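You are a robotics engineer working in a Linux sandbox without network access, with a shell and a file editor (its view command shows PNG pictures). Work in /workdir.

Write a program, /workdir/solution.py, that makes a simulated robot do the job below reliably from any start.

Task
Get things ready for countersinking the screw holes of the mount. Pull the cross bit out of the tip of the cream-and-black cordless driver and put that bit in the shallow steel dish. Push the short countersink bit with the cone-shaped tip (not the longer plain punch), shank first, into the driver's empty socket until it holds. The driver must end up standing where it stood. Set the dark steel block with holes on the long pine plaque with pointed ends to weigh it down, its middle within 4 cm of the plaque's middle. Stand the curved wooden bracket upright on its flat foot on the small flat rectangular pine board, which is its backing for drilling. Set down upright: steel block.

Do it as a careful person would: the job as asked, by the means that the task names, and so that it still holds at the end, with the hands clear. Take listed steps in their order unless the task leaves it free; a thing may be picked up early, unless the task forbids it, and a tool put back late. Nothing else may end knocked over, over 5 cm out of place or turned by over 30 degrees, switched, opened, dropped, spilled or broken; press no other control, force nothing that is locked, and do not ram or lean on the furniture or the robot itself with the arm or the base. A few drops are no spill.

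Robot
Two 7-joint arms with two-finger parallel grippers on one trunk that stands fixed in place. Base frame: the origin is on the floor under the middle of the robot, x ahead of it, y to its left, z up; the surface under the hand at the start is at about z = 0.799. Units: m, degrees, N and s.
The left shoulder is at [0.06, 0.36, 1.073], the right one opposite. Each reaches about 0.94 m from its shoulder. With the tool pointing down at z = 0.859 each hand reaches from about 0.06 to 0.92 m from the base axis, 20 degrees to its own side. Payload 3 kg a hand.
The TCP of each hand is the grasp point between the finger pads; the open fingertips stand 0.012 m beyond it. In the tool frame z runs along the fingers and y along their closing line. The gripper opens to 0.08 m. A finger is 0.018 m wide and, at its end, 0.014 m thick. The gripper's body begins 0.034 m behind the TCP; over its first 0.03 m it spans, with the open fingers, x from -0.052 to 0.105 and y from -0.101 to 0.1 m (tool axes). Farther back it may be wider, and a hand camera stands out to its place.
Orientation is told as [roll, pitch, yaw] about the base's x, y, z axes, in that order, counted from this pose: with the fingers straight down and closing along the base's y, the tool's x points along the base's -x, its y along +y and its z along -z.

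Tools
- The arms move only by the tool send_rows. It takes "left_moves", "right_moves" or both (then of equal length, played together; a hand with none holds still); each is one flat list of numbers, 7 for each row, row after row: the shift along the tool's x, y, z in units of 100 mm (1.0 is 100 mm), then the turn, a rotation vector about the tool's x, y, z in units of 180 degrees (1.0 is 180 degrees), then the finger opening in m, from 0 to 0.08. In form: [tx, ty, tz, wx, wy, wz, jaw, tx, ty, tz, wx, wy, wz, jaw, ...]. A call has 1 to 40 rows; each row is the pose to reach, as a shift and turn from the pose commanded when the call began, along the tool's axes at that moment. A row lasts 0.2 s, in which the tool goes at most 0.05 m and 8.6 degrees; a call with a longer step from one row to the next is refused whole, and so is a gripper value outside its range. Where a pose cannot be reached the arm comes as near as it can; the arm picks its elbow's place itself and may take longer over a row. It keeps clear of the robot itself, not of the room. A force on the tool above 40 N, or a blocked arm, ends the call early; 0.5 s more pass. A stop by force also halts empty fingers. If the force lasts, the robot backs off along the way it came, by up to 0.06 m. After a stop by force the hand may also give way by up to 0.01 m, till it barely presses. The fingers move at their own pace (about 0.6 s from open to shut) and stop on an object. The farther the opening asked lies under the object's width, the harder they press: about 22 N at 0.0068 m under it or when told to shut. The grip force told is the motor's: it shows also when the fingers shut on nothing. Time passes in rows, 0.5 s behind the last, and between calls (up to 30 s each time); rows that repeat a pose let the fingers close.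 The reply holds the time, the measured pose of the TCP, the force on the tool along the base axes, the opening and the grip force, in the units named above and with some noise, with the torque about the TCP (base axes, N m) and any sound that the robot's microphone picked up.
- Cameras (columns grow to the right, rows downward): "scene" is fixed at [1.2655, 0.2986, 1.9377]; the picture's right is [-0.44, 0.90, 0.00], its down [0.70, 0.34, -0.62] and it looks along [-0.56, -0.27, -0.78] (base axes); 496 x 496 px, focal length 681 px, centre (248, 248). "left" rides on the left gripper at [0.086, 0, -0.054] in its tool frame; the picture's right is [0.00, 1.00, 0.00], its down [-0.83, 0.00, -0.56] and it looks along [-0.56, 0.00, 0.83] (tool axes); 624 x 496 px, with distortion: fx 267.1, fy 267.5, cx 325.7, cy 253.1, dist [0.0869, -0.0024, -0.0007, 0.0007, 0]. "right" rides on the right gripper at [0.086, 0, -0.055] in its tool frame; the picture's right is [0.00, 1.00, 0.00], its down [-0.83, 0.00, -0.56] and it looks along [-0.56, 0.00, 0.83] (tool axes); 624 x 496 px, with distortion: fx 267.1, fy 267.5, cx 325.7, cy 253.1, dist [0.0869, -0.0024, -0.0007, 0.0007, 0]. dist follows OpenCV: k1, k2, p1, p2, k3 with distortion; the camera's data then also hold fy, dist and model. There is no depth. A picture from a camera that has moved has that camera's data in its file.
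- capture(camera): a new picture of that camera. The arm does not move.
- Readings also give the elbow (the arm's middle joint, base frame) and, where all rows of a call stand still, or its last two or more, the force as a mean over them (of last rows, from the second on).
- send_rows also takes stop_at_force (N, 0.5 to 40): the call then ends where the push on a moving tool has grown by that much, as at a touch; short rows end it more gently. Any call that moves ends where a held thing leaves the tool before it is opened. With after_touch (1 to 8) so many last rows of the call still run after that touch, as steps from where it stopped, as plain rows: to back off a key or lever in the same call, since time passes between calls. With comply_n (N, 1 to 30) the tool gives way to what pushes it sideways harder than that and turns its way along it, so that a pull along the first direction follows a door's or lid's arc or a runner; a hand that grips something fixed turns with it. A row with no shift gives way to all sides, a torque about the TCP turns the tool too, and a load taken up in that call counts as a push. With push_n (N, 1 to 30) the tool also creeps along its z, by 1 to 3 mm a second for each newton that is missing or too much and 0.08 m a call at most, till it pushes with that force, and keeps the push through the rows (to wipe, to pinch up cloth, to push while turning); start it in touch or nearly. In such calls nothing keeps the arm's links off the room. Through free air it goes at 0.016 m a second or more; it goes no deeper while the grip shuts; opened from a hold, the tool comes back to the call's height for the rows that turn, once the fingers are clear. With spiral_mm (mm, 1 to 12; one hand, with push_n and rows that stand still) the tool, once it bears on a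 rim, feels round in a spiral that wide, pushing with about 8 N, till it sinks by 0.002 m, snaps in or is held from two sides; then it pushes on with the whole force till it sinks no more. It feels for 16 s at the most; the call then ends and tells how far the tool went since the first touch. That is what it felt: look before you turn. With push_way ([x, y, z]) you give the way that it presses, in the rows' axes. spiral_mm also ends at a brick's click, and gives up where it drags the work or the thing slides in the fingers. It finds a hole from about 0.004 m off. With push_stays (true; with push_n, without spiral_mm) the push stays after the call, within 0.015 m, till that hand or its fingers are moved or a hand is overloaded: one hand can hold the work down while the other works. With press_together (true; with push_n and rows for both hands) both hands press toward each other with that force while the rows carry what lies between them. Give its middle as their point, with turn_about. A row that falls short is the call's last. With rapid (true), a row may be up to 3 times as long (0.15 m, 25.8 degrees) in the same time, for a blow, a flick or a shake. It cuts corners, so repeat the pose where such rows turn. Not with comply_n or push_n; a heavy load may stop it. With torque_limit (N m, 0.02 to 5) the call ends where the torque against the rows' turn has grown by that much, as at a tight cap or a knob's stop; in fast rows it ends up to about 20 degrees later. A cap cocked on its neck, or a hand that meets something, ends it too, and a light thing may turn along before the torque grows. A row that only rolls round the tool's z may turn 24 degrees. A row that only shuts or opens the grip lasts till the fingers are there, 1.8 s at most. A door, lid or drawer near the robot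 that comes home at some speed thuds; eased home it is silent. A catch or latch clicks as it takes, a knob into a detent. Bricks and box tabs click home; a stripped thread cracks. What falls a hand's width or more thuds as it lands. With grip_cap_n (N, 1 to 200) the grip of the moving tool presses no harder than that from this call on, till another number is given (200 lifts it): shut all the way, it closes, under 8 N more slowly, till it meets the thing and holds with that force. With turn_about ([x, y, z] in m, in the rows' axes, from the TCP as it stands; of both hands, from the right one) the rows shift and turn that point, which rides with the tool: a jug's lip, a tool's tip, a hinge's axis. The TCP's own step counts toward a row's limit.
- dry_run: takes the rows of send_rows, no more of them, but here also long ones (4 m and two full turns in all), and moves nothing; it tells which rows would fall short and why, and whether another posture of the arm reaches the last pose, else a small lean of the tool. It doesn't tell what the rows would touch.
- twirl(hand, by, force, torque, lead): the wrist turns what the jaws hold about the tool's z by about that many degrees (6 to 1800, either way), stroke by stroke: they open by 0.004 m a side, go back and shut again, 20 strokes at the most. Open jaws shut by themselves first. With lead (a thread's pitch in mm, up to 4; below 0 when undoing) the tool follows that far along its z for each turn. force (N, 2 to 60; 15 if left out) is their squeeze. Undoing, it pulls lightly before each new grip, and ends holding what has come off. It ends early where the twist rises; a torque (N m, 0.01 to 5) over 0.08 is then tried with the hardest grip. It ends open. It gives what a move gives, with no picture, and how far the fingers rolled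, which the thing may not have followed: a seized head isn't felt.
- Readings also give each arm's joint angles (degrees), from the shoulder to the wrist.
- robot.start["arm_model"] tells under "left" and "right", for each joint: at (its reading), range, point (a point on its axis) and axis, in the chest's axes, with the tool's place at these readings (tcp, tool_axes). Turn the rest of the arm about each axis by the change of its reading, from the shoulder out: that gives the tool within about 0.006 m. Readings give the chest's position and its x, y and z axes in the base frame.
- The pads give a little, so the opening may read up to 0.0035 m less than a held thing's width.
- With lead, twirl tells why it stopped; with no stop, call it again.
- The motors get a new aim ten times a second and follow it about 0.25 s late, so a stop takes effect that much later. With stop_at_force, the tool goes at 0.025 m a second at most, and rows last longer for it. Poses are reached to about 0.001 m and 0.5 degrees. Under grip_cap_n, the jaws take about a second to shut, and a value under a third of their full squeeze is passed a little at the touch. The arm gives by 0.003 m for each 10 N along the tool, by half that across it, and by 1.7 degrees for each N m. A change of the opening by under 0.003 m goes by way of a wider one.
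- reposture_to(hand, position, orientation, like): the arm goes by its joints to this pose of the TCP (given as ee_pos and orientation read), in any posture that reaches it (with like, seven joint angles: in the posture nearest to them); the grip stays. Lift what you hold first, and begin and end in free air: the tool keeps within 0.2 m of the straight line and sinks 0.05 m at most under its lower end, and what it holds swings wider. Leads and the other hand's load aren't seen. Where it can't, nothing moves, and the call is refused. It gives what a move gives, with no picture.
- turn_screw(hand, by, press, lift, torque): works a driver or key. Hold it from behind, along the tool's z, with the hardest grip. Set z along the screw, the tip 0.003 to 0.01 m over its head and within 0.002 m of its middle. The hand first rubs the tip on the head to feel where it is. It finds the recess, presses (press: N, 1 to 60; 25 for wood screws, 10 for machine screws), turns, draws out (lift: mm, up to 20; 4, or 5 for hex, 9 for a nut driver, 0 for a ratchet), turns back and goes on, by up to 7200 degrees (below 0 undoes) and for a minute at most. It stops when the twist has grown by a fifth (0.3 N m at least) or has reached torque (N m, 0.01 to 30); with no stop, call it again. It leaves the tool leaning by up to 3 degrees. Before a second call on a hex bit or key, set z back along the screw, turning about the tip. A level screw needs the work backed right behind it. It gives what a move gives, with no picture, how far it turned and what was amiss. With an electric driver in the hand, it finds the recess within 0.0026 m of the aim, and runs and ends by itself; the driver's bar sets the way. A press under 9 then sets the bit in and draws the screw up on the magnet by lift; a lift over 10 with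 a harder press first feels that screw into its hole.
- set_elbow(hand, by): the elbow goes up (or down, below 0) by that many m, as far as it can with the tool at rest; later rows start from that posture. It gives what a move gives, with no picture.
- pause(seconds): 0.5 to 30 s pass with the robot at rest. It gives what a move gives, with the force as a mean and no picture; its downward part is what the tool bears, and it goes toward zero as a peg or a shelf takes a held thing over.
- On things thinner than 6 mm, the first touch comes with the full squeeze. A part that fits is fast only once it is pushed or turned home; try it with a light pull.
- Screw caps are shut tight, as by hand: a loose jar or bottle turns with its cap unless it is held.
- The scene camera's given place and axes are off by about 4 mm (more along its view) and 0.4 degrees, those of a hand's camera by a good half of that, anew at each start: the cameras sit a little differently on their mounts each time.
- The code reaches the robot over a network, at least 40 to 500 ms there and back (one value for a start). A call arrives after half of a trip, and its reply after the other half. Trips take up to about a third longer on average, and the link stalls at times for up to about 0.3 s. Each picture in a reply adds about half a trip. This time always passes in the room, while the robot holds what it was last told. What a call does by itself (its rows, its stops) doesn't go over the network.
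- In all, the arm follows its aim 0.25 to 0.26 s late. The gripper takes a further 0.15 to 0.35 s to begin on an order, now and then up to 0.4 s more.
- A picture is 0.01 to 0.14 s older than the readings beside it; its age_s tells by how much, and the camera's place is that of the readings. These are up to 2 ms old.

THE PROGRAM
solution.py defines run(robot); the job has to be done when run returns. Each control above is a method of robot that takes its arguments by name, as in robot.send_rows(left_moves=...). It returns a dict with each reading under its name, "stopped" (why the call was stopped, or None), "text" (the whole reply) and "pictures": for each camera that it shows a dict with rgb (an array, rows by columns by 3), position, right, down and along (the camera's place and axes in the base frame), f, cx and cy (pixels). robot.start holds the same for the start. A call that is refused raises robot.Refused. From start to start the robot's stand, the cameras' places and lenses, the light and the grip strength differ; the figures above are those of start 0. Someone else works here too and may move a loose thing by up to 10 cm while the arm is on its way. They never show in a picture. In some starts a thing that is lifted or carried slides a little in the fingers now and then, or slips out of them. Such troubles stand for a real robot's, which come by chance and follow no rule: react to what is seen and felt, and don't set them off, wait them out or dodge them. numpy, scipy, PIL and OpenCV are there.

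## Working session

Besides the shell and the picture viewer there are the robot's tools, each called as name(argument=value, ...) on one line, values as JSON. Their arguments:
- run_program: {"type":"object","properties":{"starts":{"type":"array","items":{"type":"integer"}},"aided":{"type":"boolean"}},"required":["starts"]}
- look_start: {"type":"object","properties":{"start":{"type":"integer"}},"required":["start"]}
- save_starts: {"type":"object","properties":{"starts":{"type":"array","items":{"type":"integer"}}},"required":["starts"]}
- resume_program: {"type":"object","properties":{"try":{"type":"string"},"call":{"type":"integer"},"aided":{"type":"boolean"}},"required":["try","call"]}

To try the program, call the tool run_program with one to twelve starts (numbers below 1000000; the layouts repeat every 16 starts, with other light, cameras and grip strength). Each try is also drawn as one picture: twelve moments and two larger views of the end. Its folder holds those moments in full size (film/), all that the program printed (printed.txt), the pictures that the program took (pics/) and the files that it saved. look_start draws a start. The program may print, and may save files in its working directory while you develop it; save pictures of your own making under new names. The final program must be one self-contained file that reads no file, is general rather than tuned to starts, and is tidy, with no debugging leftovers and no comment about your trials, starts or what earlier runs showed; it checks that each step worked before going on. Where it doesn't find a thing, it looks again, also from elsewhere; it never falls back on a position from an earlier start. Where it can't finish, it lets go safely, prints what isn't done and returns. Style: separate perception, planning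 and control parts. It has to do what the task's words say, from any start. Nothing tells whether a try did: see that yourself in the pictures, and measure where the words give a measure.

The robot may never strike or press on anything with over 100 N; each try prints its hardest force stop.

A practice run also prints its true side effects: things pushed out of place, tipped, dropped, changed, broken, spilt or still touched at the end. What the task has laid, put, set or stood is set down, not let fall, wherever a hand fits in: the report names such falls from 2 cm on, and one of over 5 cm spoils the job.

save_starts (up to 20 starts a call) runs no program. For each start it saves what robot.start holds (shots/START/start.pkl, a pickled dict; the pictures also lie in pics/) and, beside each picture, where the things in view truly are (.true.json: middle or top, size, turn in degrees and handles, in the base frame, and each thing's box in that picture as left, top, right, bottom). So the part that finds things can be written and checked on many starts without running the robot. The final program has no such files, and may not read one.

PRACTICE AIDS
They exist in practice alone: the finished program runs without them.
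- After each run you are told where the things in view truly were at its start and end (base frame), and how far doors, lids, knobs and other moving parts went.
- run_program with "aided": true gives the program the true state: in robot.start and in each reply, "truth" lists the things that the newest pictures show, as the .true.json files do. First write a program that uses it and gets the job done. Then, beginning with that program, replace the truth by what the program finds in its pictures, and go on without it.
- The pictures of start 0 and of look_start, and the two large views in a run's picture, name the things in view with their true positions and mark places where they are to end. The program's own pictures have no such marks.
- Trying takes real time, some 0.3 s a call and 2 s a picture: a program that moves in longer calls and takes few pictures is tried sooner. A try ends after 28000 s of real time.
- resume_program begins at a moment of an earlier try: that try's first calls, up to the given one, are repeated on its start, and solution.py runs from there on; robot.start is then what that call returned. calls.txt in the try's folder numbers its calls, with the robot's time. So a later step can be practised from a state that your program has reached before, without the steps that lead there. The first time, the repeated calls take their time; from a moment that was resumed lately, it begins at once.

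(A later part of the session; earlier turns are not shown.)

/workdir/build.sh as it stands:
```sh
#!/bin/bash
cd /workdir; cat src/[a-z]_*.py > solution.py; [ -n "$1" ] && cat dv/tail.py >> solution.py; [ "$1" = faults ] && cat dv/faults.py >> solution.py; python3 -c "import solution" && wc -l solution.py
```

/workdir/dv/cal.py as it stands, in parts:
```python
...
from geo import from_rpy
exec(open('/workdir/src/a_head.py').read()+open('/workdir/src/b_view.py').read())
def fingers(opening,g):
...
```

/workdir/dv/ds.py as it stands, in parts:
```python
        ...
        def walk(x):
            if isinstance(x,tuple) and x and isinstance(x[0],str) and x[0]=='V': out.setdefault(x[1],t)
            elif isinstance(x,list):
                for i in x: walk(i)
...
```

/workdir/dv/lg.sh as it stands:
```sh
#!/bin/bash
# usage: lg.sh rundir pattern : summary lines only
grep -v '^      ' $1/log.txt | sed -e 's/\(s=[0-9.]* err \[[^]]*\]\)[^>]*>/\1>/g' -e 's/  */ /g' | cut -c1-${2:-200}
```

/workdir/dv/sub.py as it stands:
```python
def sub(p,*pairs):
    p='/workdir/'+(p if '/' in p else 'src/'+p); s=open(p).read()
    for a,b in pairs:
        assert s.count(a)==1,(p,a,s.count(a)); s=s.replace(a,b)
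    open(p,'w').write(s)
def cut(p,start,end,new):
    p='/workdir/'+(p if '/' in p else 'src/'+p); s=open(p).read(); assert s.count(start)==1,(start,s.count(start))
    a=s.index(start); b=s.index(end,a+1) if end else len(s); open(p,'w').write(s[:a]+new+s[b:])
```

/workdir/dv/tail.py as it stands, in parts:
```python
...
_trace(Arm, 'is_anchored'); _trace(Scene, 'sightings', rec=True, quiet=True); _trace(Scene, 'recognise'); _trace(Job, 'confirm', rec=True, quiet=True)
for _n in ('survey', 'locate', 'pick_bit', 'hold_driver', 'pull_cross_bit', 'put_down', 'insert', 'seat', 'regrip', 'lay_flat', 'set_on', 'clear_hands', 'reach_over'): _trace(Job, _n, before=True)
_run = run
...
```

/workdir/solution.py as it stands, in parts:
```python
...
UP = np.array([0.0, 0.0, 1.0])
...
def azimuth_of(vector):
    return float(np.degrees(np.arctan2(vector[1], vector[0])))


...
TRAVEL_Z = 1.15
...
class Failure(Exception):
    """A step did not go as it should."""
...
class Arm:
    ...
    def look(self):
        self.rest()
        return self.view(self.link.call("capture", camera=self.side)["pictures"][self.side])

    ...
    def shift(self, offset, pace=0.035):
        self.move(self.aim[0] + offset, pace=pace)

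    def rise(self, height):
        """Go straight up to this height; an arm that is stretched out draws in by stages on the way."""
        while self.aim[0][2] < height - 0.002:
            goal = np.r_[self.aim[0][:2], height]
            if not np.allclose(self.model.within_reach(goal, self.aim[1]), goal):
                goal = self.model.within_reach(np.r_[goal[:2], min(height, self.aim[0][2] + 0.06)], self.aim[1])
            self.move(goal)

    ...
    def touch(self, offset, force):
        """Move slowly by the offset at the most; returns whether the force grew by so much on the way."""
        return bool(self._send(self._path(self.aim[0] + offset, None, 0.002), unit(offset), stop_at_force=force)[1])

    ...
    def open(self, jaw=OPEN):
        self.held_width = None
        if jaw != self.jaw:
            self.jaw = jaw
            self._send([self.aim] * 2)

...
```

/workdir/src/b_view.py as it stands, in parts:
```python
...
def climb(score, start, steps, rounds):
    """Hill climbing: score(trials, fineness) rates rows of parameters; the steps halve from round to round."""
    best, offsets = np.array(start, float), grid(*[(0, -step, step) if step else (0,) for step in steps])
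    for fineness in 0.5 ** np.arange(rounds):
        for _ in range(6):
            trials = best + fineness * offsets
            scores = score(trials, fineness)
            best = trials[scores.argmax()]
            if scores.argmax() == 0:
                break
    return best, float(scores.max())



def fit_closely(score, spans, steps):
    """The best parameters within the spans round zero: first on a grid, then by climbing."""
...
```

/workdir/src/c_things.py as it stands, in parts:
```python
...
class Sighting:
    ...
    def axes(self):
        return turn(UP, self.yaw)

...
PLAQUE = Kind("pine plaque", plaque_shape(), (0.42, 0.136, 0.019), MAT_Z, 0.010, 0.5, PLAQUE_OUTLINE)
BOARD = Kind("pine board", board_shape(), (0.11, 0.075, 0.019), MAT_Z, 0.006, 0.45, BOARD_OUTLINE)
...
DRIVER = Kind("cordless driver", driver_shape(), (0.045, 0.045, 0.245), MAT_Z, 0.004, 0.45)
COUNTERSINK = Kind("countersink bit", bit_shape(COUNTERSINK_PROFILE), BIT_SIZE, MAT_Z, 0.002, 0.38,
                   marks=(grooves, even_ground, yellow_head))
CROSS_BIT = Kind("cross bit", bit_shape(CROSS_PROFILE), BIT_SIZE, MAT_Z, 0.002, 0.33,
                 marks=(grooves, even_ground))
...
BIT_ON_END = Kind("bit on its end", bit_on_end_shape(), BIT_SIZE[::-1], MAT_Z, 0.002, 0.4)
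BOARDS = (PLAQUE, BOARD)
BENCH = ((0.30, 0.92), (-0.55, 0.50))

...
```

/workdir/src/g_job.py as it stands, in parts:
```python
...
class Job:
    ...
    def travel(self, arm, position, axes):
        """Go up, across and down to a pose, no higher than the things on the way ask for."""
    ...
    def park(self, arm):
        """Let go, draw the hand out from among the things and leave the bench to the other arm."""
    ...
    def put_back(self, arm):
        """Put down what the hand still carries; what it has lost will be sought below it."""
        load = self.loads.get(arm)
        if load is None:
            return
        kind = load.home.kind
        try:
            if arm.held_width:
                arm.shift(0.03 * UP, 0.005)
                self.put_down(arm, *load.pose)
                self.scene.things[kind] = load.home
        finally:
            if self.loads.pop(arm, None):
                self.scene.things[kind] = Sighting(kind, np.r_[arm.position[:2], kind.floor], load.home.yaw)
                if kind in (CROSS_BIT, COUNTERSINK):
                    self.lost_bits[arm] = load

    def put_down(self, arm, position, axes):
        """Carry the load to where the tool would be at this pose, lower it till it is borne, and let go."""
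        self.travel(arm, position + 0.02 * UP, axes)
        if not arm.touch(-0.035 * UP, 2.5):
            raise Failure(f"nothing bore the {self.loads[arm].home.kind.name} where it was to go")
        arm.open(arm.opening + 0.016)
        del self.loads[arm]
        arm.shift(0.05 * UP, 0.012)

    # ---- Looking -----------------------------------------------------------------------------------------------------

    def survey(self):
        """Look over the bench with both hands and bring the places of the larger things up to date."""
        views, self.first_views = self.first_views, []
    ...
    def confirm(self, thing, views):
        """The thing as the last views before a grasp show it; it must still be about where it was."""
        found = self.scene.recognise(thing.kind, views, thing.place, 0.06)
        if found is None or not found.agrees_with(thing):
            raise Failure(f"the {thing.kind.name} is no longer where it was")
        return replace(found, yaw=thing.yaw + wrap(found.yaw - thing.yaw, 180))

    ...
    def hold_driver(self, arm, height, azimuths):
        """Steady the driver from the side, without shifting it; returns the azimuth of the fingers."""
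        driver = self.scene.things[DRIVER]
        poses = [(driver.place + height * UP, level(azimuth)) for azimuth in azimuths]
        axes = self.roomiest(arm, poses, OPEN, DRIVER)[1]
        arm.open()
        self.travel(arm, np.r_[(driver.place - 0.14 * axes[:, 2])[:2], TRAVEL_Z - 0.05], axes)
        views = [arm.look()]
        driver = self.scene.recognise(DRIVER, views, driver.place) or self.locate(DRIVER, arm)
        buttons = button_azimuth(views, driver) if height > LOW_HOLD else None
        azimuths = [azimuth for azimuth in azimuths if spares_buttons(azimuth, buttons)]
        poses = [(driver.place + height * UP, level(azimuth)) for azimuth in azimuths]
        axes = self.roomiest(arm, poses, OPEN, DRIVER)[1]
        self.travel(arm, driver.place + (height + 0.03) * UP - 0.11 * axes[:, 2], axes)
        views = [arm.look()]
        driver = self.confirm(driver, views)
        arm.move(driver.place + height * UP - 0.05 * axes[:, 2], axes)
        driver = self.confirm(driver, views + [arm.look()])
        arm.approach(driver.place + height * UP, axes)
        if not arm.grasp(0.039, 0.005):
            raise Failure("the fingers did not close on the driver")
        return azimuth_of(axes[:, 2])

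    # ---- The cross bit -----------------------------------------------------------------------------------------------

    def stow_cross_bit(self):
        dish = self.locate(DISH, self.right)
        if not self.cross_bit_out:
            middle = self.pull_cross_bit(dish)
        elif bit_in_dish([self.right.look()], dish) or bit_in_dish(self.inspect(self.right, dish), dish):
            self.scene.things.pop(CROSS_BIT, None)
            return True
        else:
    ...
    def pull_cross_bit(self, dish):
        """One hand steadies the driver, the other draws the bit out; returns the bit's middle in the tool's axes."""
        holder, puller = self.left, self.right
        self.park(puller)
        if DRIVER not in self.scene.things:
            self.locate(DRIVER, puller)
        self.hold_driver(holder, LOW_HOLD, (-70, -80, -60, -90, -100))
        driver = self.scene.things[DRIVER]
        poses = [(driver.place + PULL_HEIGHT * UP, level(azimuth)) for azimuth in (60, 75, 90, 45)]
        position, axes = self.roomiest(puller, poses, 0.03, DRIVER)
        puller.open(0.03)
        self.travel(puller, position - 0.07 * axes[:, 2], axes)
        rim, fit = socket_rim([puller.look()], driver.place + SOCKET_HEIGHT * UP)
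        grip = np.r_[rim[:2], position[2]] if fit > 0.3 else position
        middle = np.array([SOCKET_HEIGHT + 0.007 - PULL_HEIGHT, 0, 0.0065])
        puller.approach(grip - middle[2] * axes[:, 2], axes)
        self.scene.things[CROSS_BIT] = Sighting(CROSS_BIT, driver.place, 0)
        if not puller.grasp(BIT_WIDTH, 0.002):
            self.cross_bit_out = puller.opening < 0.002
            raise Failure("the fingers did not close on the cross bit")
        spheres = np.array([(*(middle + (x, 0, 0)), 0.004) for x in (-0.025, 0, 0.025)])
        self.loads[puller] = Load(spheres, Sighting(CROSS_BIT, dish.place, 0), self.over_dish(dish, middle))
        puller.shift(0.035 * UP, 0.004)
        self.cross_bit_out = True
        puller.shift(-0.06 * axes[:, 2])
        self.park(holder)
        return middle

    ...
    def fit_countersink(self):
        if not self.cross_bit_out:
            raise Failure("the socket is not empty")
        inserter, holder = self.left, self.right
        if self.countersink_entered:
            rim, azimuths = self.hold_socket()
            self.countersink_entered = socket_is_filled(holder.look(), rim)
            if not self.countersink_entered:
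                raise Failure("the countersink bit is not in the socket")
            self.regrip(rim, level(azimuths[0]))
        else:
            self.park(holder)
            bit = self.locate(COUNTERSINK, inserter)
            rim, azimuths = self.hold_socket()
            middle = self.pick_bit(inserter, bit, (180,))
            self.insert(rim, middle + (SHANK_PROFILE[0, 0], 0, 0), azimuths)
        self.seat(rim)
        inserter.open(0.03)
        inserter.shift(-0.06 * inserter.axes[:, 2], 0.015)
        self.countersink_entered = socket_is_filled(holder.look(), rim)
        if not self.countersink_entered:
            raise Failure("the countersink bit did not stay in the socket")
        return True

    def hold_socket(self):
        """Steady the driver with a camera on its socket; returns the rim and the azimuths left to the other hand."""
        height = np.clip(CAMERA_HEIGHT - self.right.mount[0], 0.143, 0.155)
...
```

```bash
cd /workdir; bash dv/lg.sh runs/024_start65 200 | grep -v sightings | head -90
```

```text
FAULTS /workdir/runs/024_start65 {'drop countersink bit': [2, 0.5], 'drop cross bit': [2, 0.6], 'drop steel block': [3, 0.15]}
[0 0] > survey 
[10 13.9] > locate steel dish right
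[17 53.6] recognise steel dish [V014_right, V017_right] [ 0.6193 -0.2814 0.799 ] -> <steel dish [ 0.62 -0.2802 0.799 ] 0 s=0.63 err [ 0. -0.2]> (0.2s)
[17 53.6] > pull_cross_bit <steel dish [ 0.62 -0.2802 0.799 ] 0 s=0.63 err [ 0. -0.2]>
[20 60.3] > hold_driver left 0.103 [-70, -80, -60, -90]
[26 69.7] recognise cordless driver [V026_left] [ 0.6489 -0.1199 0.802 ] -> <cordless driver [ 0.6488 -0.1179 0.802 ] 0 s=0.77 err [-1.2 2.1]> (0.1s)
[30 74.3] recognise cordless driver [V030_left] [ 0.6488 -0.1179 0.802 ] 0.06 -> <cordless driver [ 0.6495 -0.1188 0.802 ] 0 s=0.76 err [-0.5 1.2]> (0.1s)
[33 77.3] recognise cordless driver [V030_left, V033_left] [ 0.6495 -0.1188 0.802 ] 0.06 -> <cordless driver [ 0.6495 -0.1192 0.802 ] 0 s=0.72 err [-0.5 0.8]> (0.3s)
[42 94.8] socket_rim [V042_right] [ 0.6495 -0.1192 1.0142] -> [[ 0.649 -0.1213 1.0142], 0.4149] (0.0s)
INJECT drop cross bit [ 0.6456 -0.1279 1.0632] 2
Trouble while trying to put the cross bit in the dish: the right hand lost what it held.
[48 107.4] > clear_hands 
[62 133.8] > survey 
[70 146.4] > lay_flat right
[78 165.4] recognise bit on its end [V074_right, V078_right] [ 0.6154 -0.1784 0.802 ] 0.05 -> <bit on its end [ 0.6104 -0.1799 0.802 ] 0 s=0.52 err [ -61.6 -287.9]> (0.4s)
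[88 185.7] > put_down right [ 0.613 -0.2802 0.814 ] R
[99 208.2] > locate steel dish right
[106 219.6] recognise steel dish [V103_right, V106_right] [ 0.62 -0.2802 0.799 ] -> <steel dish [ 0.62 -0.2799 0.799 ] 0 s=0.62 err [0. 0.1]> (0.3s)
[108 221.5] bit_in_dish [V108_right] <steel dish [ 0.62 -0.2799 0.799 ] 0 s=0.62 err [0. 0.1]> -> <bit in the dish [ 0.6259 -0.2809 0.8005] -180 s=0.71 err [2.9 0.1]> (0.5s)
[108 221.5] > clear_hands 
[111 229.2] > survey 
[119 243.0] > locate countersink bit left
[130 266.4] recognise countersink bit [V127_left, V130_left] [0.6758 0.105 0.802 ] -> <countersink bit [0.6718 0.1083 0.802 ] 105 s=0.65 err [-0.2 0.3]> (1.6s)
[130 266.4] > hold_driver right 0.1484 [70, 80, 60, 90]
[136 276.2] recognise cordless driver [V136_right] [ 0.6495 -0.1192 0.802 ] -> <cordless driver [ 0.6498 -0.121 0.802 ] 0 s=0.74 err [-0.2 -1. ]> (0.2s)
[136 276.2] button_azimuth [V136_right] <cordless driver [ 0.6498 -0.121 0.802 ] 0 s=0.74 err [-0.2 -1. ]> -> -105 (0.0s)
[140 281.6] recognise cordless driver [V140_right] [ 0.6498 -0.121 0.802 ] 0.06 -> <cordless driver [ 0.65 -0.121 0.802] 0 s=0.71 err [ 0. -1.]> (0.2s)
[143 284.8] recognise cordless driver [V140_right, V143_right] [ 0.65 -0.121 0.802] 0.06 -> <cordless driver [ 0.6498 -0.1211 0.802 ] 0 s=0.68 err [-0.2 -1.1]> (0.3s)
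[147 292.5] socket_rim [V147_right] [ 0.6498 -0.1211 1.0142] -> [[ 0.6511 -0.1198 1.0142], 0.5358] (0.1s)
[147 292.5] > pick_bit left <countersink bit [0.6718 0.1083 0.802 ] 105 s=0.65 err [-0.2 0.3]> [180]
[147 292.5] > reach_over left <countersink bit [0.6718 0.1083 0.802 ] 105 s=0.65 err [-0.2 0.3]> [0.008 0. 0.012] [180] 0.024
[152 300.3] recognise countersink bit [V152_left] [0.6718 0.1083 0.802 ] 0.06 -> <countersink bit [0.6733 0.1058 0.802 ] 110 s=0.50 err [ 1.3 -2.2]> (0.8s)
[157 308.6] > insert [ 0.6511 -0.1198 1.0142] [-0.0323 0. 0.0088] [-90, -70, -110, -80]
INJECT drop countersink bit [0.6704 0.1138 0.8346] 10
Trouble while trying to push the countersink bit into the socket: the left hand lost what it held.
[160 314.2] > clear_hands 
[171 334.9] > survey 
[179 347.8] > lay_flat left
[186 363.6] recognise bit on its end [V183_left, V186_left] [0.6704 0.1114 0.802 ] 0.05 -> None (0.5s)
[189 371.6] > locate countersink bit left
[196 382.9] recognise countersink bit [V193_left, V196_left] [0.6704 0.1114 0.802 ] -> <countersink bit [0.6754 0.1033 0.802 ] 111 s=0.73 err [ 0.4 -0.7]> (1.7s)
[196 382.9] > hold_driver right 0.1484 [70, 80, 60, 90]
[202 392.8] recognise cordless driver [V202_right] [ 0.6498 -0.1211 0.802 ] -> <cordless driver [ 0.6502 -0.1205 0.802 ] 0 s=0.75 err [ 1.2 -0.5]> (0.1s)
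[202 392.8] button_azimuth [V202_right] <cordless driver [ 0.6502 -0.1205 0.802 ] 0 s=0.75 err [ 1.2 -0.5]> -> -105 (0.0s)
[206 397.1] recognise cordless driver [V206_right] [ 0.6502 -0.1205 0.802 ] 0.06 -> <cordless driver [ 0.6496 -0.1212 0.802 ] 0 s=0.72 err [ 0.6 -1.2]> (0.2s)
[209 400.2] recognise cordless driver [V206_right, V209_right] [ 0.6496 -0.1212 0.802 ] 0.06 -> <cordless driver [ 0.6492 -0.1212 0.802 ] 0 s=0.67 err [ 0.2 -1.2]> (0.3s)
[213 406.9] socket_rim [V213_right] [ 0.6492 -0.1212 1.0142] -> [[ 0.6514 -0.1197 1.0142], 0.5262] (0.1s)
[213 406.9] > pick_bit left <countersink bit [0.6754 0.1033 0.802 ] 111 s=0.73 err [ 0.4 -0.7]> [180]
[213 406.9] > reach_over left <countersink bit [0.6754 0.1033 0.802 ] 111 s=0.73 err [ 0.4 -0.7]> [0.008 0. 0.012] [180] 0.024
[218 414.8] recognise countersink bit [V218_left] [0.6754 0.1033 0.802 ] 0.06 -> <countersink bit [0.6752 0.1012 0.802 ] 110 s=0.58 err [ 0.2 -2.8]> (0.8s)
[223 423.1] > insert [ 0.6514 -0.1197 1.0142] [-0.0324 0. 0.0088] [-90, -70, -110, -80]
[238 444.2] shank_in_hand [V232_right, V235_right, V238_right] [[[ 0.6343 -0.1045 1.0571], R], [[ 0.6683 -0.116 1.0566], R], [[ 0.652 -0.1093 1.0563], R]] [-0.0324 0. 0.0088] -> [[-0.0288 0.0004 0.010
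[241 454.1] > seat [ 0.6514 -0.1197 1.0142]
[249 465.2] is_anchored left 2.5 -> True (8.9s)
[254 471.1] socket_is_filled V254_right [ 0.6514 -0.1197 1.0142] -> True (0.0s)
[254 471.1] > clear_hands 
[267 494.1] > survey 
[275 507.3] > set_on steel block pine plaque 0.025
[275 507.3] > locate pine plaque left
[282 519.4] recognise pine plaque [V279_left, V282_left] [0.5388 0.1008 0.802 ] -> <pine plaque [0.5394 0.1013 0.802 ] 93 s=0.76 err [1.4 2.3]> (0.7s)
[282 519.4] > locate steel block left
[289 530.3] recognise steel block [V286_left, V289_left] [0.6011 0.2681 0.802 ] -> <steel block [0.6019 0.2676 0.802 ] 125 s=0.69 err [-0.1 -0.4]> (0.4s)
[289 530.3] > reach_over left <steel block [0.6019 0.2676 0.802 ] 125 s=0.69 err [-0.1 -0.4]> [0. 0. 0.043] [180, 0] 0.0514
[294 538.1] recognise steel block [V294_left] [0.6019 0.2676 0.802 ] 0.06 -> <steel block [0.6024 0.2673 0.802 ] 125 s=0.55 err [ 0.4 -0.7]> (0.3s)
INJECT drop steel block [0.6036 0.2684 0.8886] 8
Trouble while trying to set the steel block on the plaque: the left hand lost what it held.
[302 551.1] > clear_hands 
[306 559.8] > survey 
[314 572.9] > set_on steel block pine plaque 0.025
[314 572.9] > locate pine plaque left
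[321 585.5] recognise pine plaque [V318_left, V321_left] [0.5394 0.1013 0.802 ] -> <pine plaque [0.5394 0.101 0.802 ] 93 s=0.76 err [1.4 2. ]> (0.7s)
[321 585.5] > locate steel block left
[328 595.6] recognise steel block [V325_left, V328_left] [0.5536 0.0801 0.802 ] -> None (0.5s)
[339 610.6] recognise steel block [V336_left, V339_left] [0.6189 0.2343 0.802 ] -> None (0.5s)
[350 626.2] recognise steel block [V344_left, V350_left] [ 0.6696 -0.133 0.802 ] -> None (0.5s)
[371 660.8] recognise steel block [V367_left, V371_left] [ 0.6284 -0.0795 0.802 ] -> None (0.4s)
Trouble while trying to set the steel block on the plaque: the steel block is nowhere to be seen.
[375 667.6] > clear_hands 
[378 673.2] > survey 
[386 686.5] > set_on steel block pine plaque 0.025
[386 686.5] > locate pine plaque left
[393 698.9] recognise pine plaque [V390_left, V393_left] [0.5394 0.101 0.802 ] -> <pine plaque [0.5396 0.101 0.802 ] 93 s=0.75 err [1.6 2. ]> (0.7s)
[393 698.9] > locate steel block left
[400 708.9] recognise steel block [V397_left, V400_left] [0.5536 0.0801 0.802 ] -> None (0.5s)
[411 725.4] recognise steel block [V408_left, V411_left] [0.6194 0.2344 0.802 ] -> None (0.5s)
[422 741.5] recognise steel block [V416_left, V422_left] [ 0.6652 -0.1364 0.802 ] -> None (0.7s)
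[443 776.5] recognise steel block [V439_left, V443_left] [ 0.6258 -0.0765 0.802 ] -> None (0.5s)
Trouble while trying to set the steel block on the plaque: the steel block is nowhere to be seen.
[447 783.3] > clear_hands 
```

```bash
cd /workdir; for d in runs/02[1-4]_*; do [ -f $d/log.txt ] && echo -n "$(basename $d) " && grep -A5 '> put_down  right' $d/log.txt | grep -A1 stop_at_force | head -2 | cut -c1-105 | sed 's/q\[.*//' | tr '\n' ' ' | sed 's/  */ /g'; echo; done; grep -l 'stops so far' runs/*/log.txt; sed -n 64,66p runs/024_start63/calls.txt | cut -c1-300
```

```text
021_start101  63 send r [0.6139, -0.331, 0.8153] [0.0, 0.1, -0.1] F[-0.1, 0.3, 0.1] o=0.0055 64 send r [0.6139, -0.331, 0.8153] [0.0, 0.1, -0.1] F[0.8, -0.1, -0.3] o=0.0217 
021_start202  63 send r [0.6142, -0.2794, 0.8151] [0.1, 0.2, -0.1] F[0.0, -0.2, 0.3] o=0.0058 64 send r [0.6142, -0.2794, 0.8151] [0.1, 0.2, -0.1] F[-0.7, 0.3, 0.6] o=0.0218 
021_start303  63 send r [0.6123, -0.33, 0.8154] [0.0, 0.0, -0.2] F[0.1, 0.1, -0.9] o=0.0059 64 send r [0.6124, -0.33, 0.8154] [0.0, 0.0, -0.3] F[-0.1, -0.2, -0.4] o=0.022 
021_start404 
021_start505  63 send r [0.6631, -0.33, 0.815] [0.1, 0.0, 0.0] F[0.3, 1.3, 1.0] o=0.0058 64 send r [0.6631, -0.3301, 0.815] [0.1, 0.0, 0.0] F[1.2, 0.7, -0.2] o=0.0216 
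021_start606  63 send r [0.6127, -0.3311, 0.8152] [0.1, 0.0, -0.3] F[-0.2, 0.3, 0.9] o=0.006 64 send r [0.6128, -0.3311, 0.8152] [0.1, 0.0, -0.3] F[0.0, -0.9, 0.5] o=0.0218 
021_start707  63 send r [0.6636, -0.3296, 0.8153] [0.0, 0.0, -0.2] F[-0.3, -0.4, 0.6] o=0.0054 64 send r [0.6635, -0.3296, 0.8153] [0.0, 0.0, -0.2] F[-0.3, 0.1, -0.5] o=0.0217 
021_start808  63 send r [0.6129, -0.3297, 0.8151] [0.1, 0.0, -0.2] F[-0.3, 0.4, -0.8] o=0.0059 64 send r [0.6129, -0.3298, 0.8151] [0.1, 0.0, -0.2] F[-1.3, 1.0, -1.2] o=0.0218 
022_start1001  62 send r [0.6631, -0.3302, 0.8153] [0.3, 0.0, 0.0] F[-0.7, 0.3, 0.0] o=0.0056 63 send r [0.6631, -0.3302, 0.8153] [0.3, 0.0, 0.0] F[-0.2, 0.1, -0.2] o=0.0215 
022_start1102  63 send r [0.6132, -0.3299, 0.8153] [0.3, 0.0, -0.2] F[0.0, 0.0, 1.3] o=0.0058 64 send r [0.6132, -0.3299, 0.8153] [0.3, 0.0, -0.2] F[-1.0, -0.3, 0.1] o=0.022 
022_start1203  63 send r [0.6637, -0.3294, 0.8153] [0.2, 0.0, -0.2] F[-0.5, -0.1, -0.4] o=0.0054 64 send r [0.6637, -0.3295, 0.8153] [0.2, 0.0, -0.2] F[-0.4, 0.7, 0.6] o=0.0217 
022_start1304  63 send r [0.6132, -0.3301, 0.8151] [0.1, 0.0, -0.1] F[-0.5, -0.7, -0.6] o=0.0055 64 send r [0.6132, -0.3301, 0.8152] [0.1, 0.0, -0.1] F[0.1, 0.6, 0.5] o=0.0216 
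022_start1405  63 send r [0.6124, -0.3296, 0.8153] [0.0, -0.1, 0.0] F[0.0, -0.4, -0.3] o=0.0058 64 send r [0.6123, -0.3296, 0.8153] [0.0, -0.1, 0.0] F[0.1, 1.0, 0.6] o=0.0217 
022_start1506  63 send r [0.6132, -0.3297, 0.8151] [0.0, 0.2, 0.0] F[-0.1, -0.4, 0.4] o=0.0058 64 send r [0.6131, -0.3296, 0.8151] [0.0, 0.2, 0.0] F[0.1, -0.1, -0.6] o=0.0219 
022_start1607  63 send r [0.6132, -0.2798, 0.8151] [0.0, 0.0, -0.2] F[0.3, -0.7, -0.6] o=0.0056 64 send r [0.6132, -0.2798, 0.8151] [0.0, 0.0, -0.2] F[-0.1, -0.2, 0.3] o=0.0216 
022_start1708  63 send r [0.6127, -0.2811, 0.8162] [-0.1, 0.1, -0.1] F[0.9, 0.2, 1.1] o=0.0055 64 send r [0.6127, -0.2812, 0.8162] [-0.1, 0.1, -0.1] F[0.2, 0.1, 0.5] o=0.0218 
023_start50  120 send r [0.611, -0.3299, 0.8153] [0.0, -0.1, 0.0] F[-0.1, 0.3, 0.1] o=0.0064 121 send r [0.6109, -0.3299, 0.8153] [0.0, -0.1, 0.0] F[-0.5, -0.5, -0.2] o=0.0219 
023_start51  62 send r [0.6626, -0.3298, 0.8162] [0.2, -0.1, 0.0] F[-0.2, -1.0, 1.1] o=0.0057 63 send r [0.6626, -0.3298, 0.8162] [0.2, -0.1, 0.0] F[0.0, -0.2, 0.2] o=0.0216 
023_start52  63 send r [0.6125, -0.2798, 0.8152] [0.0, 0.1, 0.1] F[0.2, 0.1, 0.8] o=0.0053 64 send r [0.6132, -0.2793, 0.8153] [0.0, 0.1, 0.1] F[-0.1, 0.7, 0.4] o=0.0217 
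023_start53  62 send r [0.6144, -0.3323, 0.8151] [0.0, 0.0, -0.3] F[0.0, -0.4, -0.1] o=0.0057 63 send r [0.6144, -0.3323, 0.8151] [0.0, 0.0, -0.3] F[0.3, 0.1, -0.1] o=0.0216 
023_start54  69 send r [0.6626, -0.33, 0.8153] [0.2, 0.0, 0.1] F[-0.2, 0.2, -0.5] o=0.006 70 send r [0.6626, -0.33, 0.8153] [0.2, 0.0, 0.1] F[0.1, 0.5, 0.2] o=0.0218 
023_start55 
024_start60  91 send r [0.6137, -0.28, 0.8268] [0.1, 0.0, -0.1] F[0.5, 0.2, -0.1] o=0.0053 
024_start61  63 send r [0.612, -0.3298, 0.8153] [-0.1, -0.1, 0.1] F[-0.4, 0.2, -0.3] o=0.0059 64 send r [0.612, -0.3298, 0.8154] [-0.1, -0.1, 0.1] F[0.4, -0.1, 0.8] o=0.0219 
024_start62  131 send r [0.613, -0.3298, 0.8154] [0.1, 0.0, 0.1] F[0.2, 0.3, -0.4] o=0.0058 132 send r [0.613, -0.3298, 0.8153] [0.1, 0.0, 0.1] F[0.5, -1.1, -1.1] o=0.0219 
024_start63  63 send r [0.6123, -0.3293, 0.8152] [0.0, 0.2, -0.1] F[-0.2, 0.1, -0.3] o=0.0059 64 send r [0.6114, -0.3301, 0.8152] [0.1, 0.1, -0.1] F[-0.6, 0.0, -0.1] o=0.0177 
024_start64 
024_start65 
runs/024_start63/log.txt
64 122.8 s send_rows
65 124.5 s send_rows
66 125.7 s send_rows
```

View /workdir/runs/024_start63/pics/069_right.png

```text
The path /workdir/runs/024_start63/pics/069_right.png does not exist. Please provide a valid path.
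```

```bash
cd /workdir; python3 - <<'EOF'
exec(open('/workdir/dv/sub.py').read())
sub('b_view.py', ("    return best, float(scores.max())\n\n\n\ndef fit_closely", "    return best, float(scores.max())\n\n\ndef fit_closely"))
sub('c_things.py', ("BOARDS = (PLAQUE, BOARD)\n", "BOARDS, BITS = (PLAQUE, BOARD), (COUNTERSINK, CROSS_BIT)\n"))
sub('g_job.py',
 ("                if kind in (CROSS_BIT, COUNTERSINK):\n", "                if kind in BITS:\n"),
 ('''        """Carry the load to where the tool would be at this pose, lower it till it is borne, and let go."""
        self.travel(arm, position + 0.02 * UP, axes)
        if not arm.touch(-0.035 * UP, 2.5):
            raise Failure(f"nothing bore the {self.loads[arm].home.kind.name} where it was to go")
        arm.open(arm.opening + 0.016)
''', '''        """Carry the load to where the tool would be at this pose, lower it till it is borne, and let go.

        The fingertips reach past a bit, so they are lifted a little, not to scrape as they open.
        """
        kind = self.loads[arm].home.kind
        self.travel(arm, position + 0.02 * UP, axes)
        if not arm.touch(-0.035 * UP, 2.5):
            raise Failure(f"nothing bore the {kind.name} where it was to go")
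        if kind in BITS:
            arm.shift(0.0012 * UP)
        arm.open(arm.opening + 0.016)
'''),
 ('''        return azimuth_of(axes[:, 2])

''', '''        return azimuth_of(axes[:, 2])

    def release_driver(self, arm):
        """Let go of the driver and see that it stands by itself where it stood."""
        arm.open()
        arm.shift(0.03 * UP - 0.11 * arm.axes[:, 2], 0.025)
        self.confirm(self.scene.things[DRIVER], [arm.look()])
        arm.rise(TRAVEL_Z)
        self.park(arm)

'''),
 ("        puller.shift(-0.06 * axes[:, 2])\n        self.park(holder)\n", "        puller.shift(-0.06 * axes[:, 2])\n        self.release_driver(holder)\n"),
 ('''            raise Failure("the countersink bit did not stay in the socket")
        return True
''', '''            raise Failure("the countersink bit did not stay in the socket")
        self.park(inserter)
        self.release_driver(holder)
        return True
'''))
EOF
head -5 src/d_close.py | cat -A | head; tail -c 200 src/c_things.py | cat -A | tail -4; ./build.sh; python3 - <<'EOF'
import re,ast
s=open('/workdir/solution.py').read()
print([i+1 for i,l in enumerate(s.split('\n')) if len(l)>120 or l!=l.rstrip()])
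print([s[:m.start()].count('\n')+1 for m in re.finditer(r'\n\n\n\n',s)])
t=ast.parse(s)
names=[n.name for n in ast.walk(t) if isinstance(n,(ast.FunctionDef,ast.ClassDef))]
names+=[x.id for n in t.body if isinstance(n,ast.Assign) for tg in n.targets for x in ast.walk(tg) if isinstance(x,ast.Name)]
print([n for n in set(names) if len(re.findall(r'\b'+n+r'\b',s))<2])
EOF
python3 -m pyflakes solution.py; python3 -m pycodestyle --max-line-length=120 solution.py
```

```text
$
$
FAINT = 0.6$
SOCKET_HEIGHT = 0.2122$
NOSE = Shape(lathe(millimetres((-26, 7.5), (-1.5, 7.5)), 0.002) + circle(0 * UP, 0.007, 16)$
$
    shift, fit = fit_closely(score, [0.008] * 3, [0.001] * 3)$
    return (view.origin - position) @ axes - shift * (fit > 0.45)$
$
1459 solution.py
[]
[545]
['_outlines', '_mat', '_light', '_pale', '_solid', '_spot', '_colour', '_plain', '__post_init__', '_steel', '_dark', '_edges', '_dim']
python3.13: No module named pyflakes
python3.13: No module named pycodestyle
```

```bash
cd /workdir; python3 - <<'EOF'
p='/workdir/src/c_things.py'; s=open(p).read(); open(p,'w').write(s.rstrip('\n')+'\n')
EOF
sed -i "s/'lay_flat', 'set_on'/'lay_flat', 'release_driver', 'set_on'/" dv/tail.py; ./build.sh; grep -c '' solution.py; python3 - <<'EOF'
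import re
s=open('/workdir/solution.py').read()
print([s[:m.start()].count('\n')+1 for m in re.finditer(r'\n\n\n\n',s)])
EOF
./build.sh dev
```

```text
1458 solution.py
1458
[]
1529 solution.py
```

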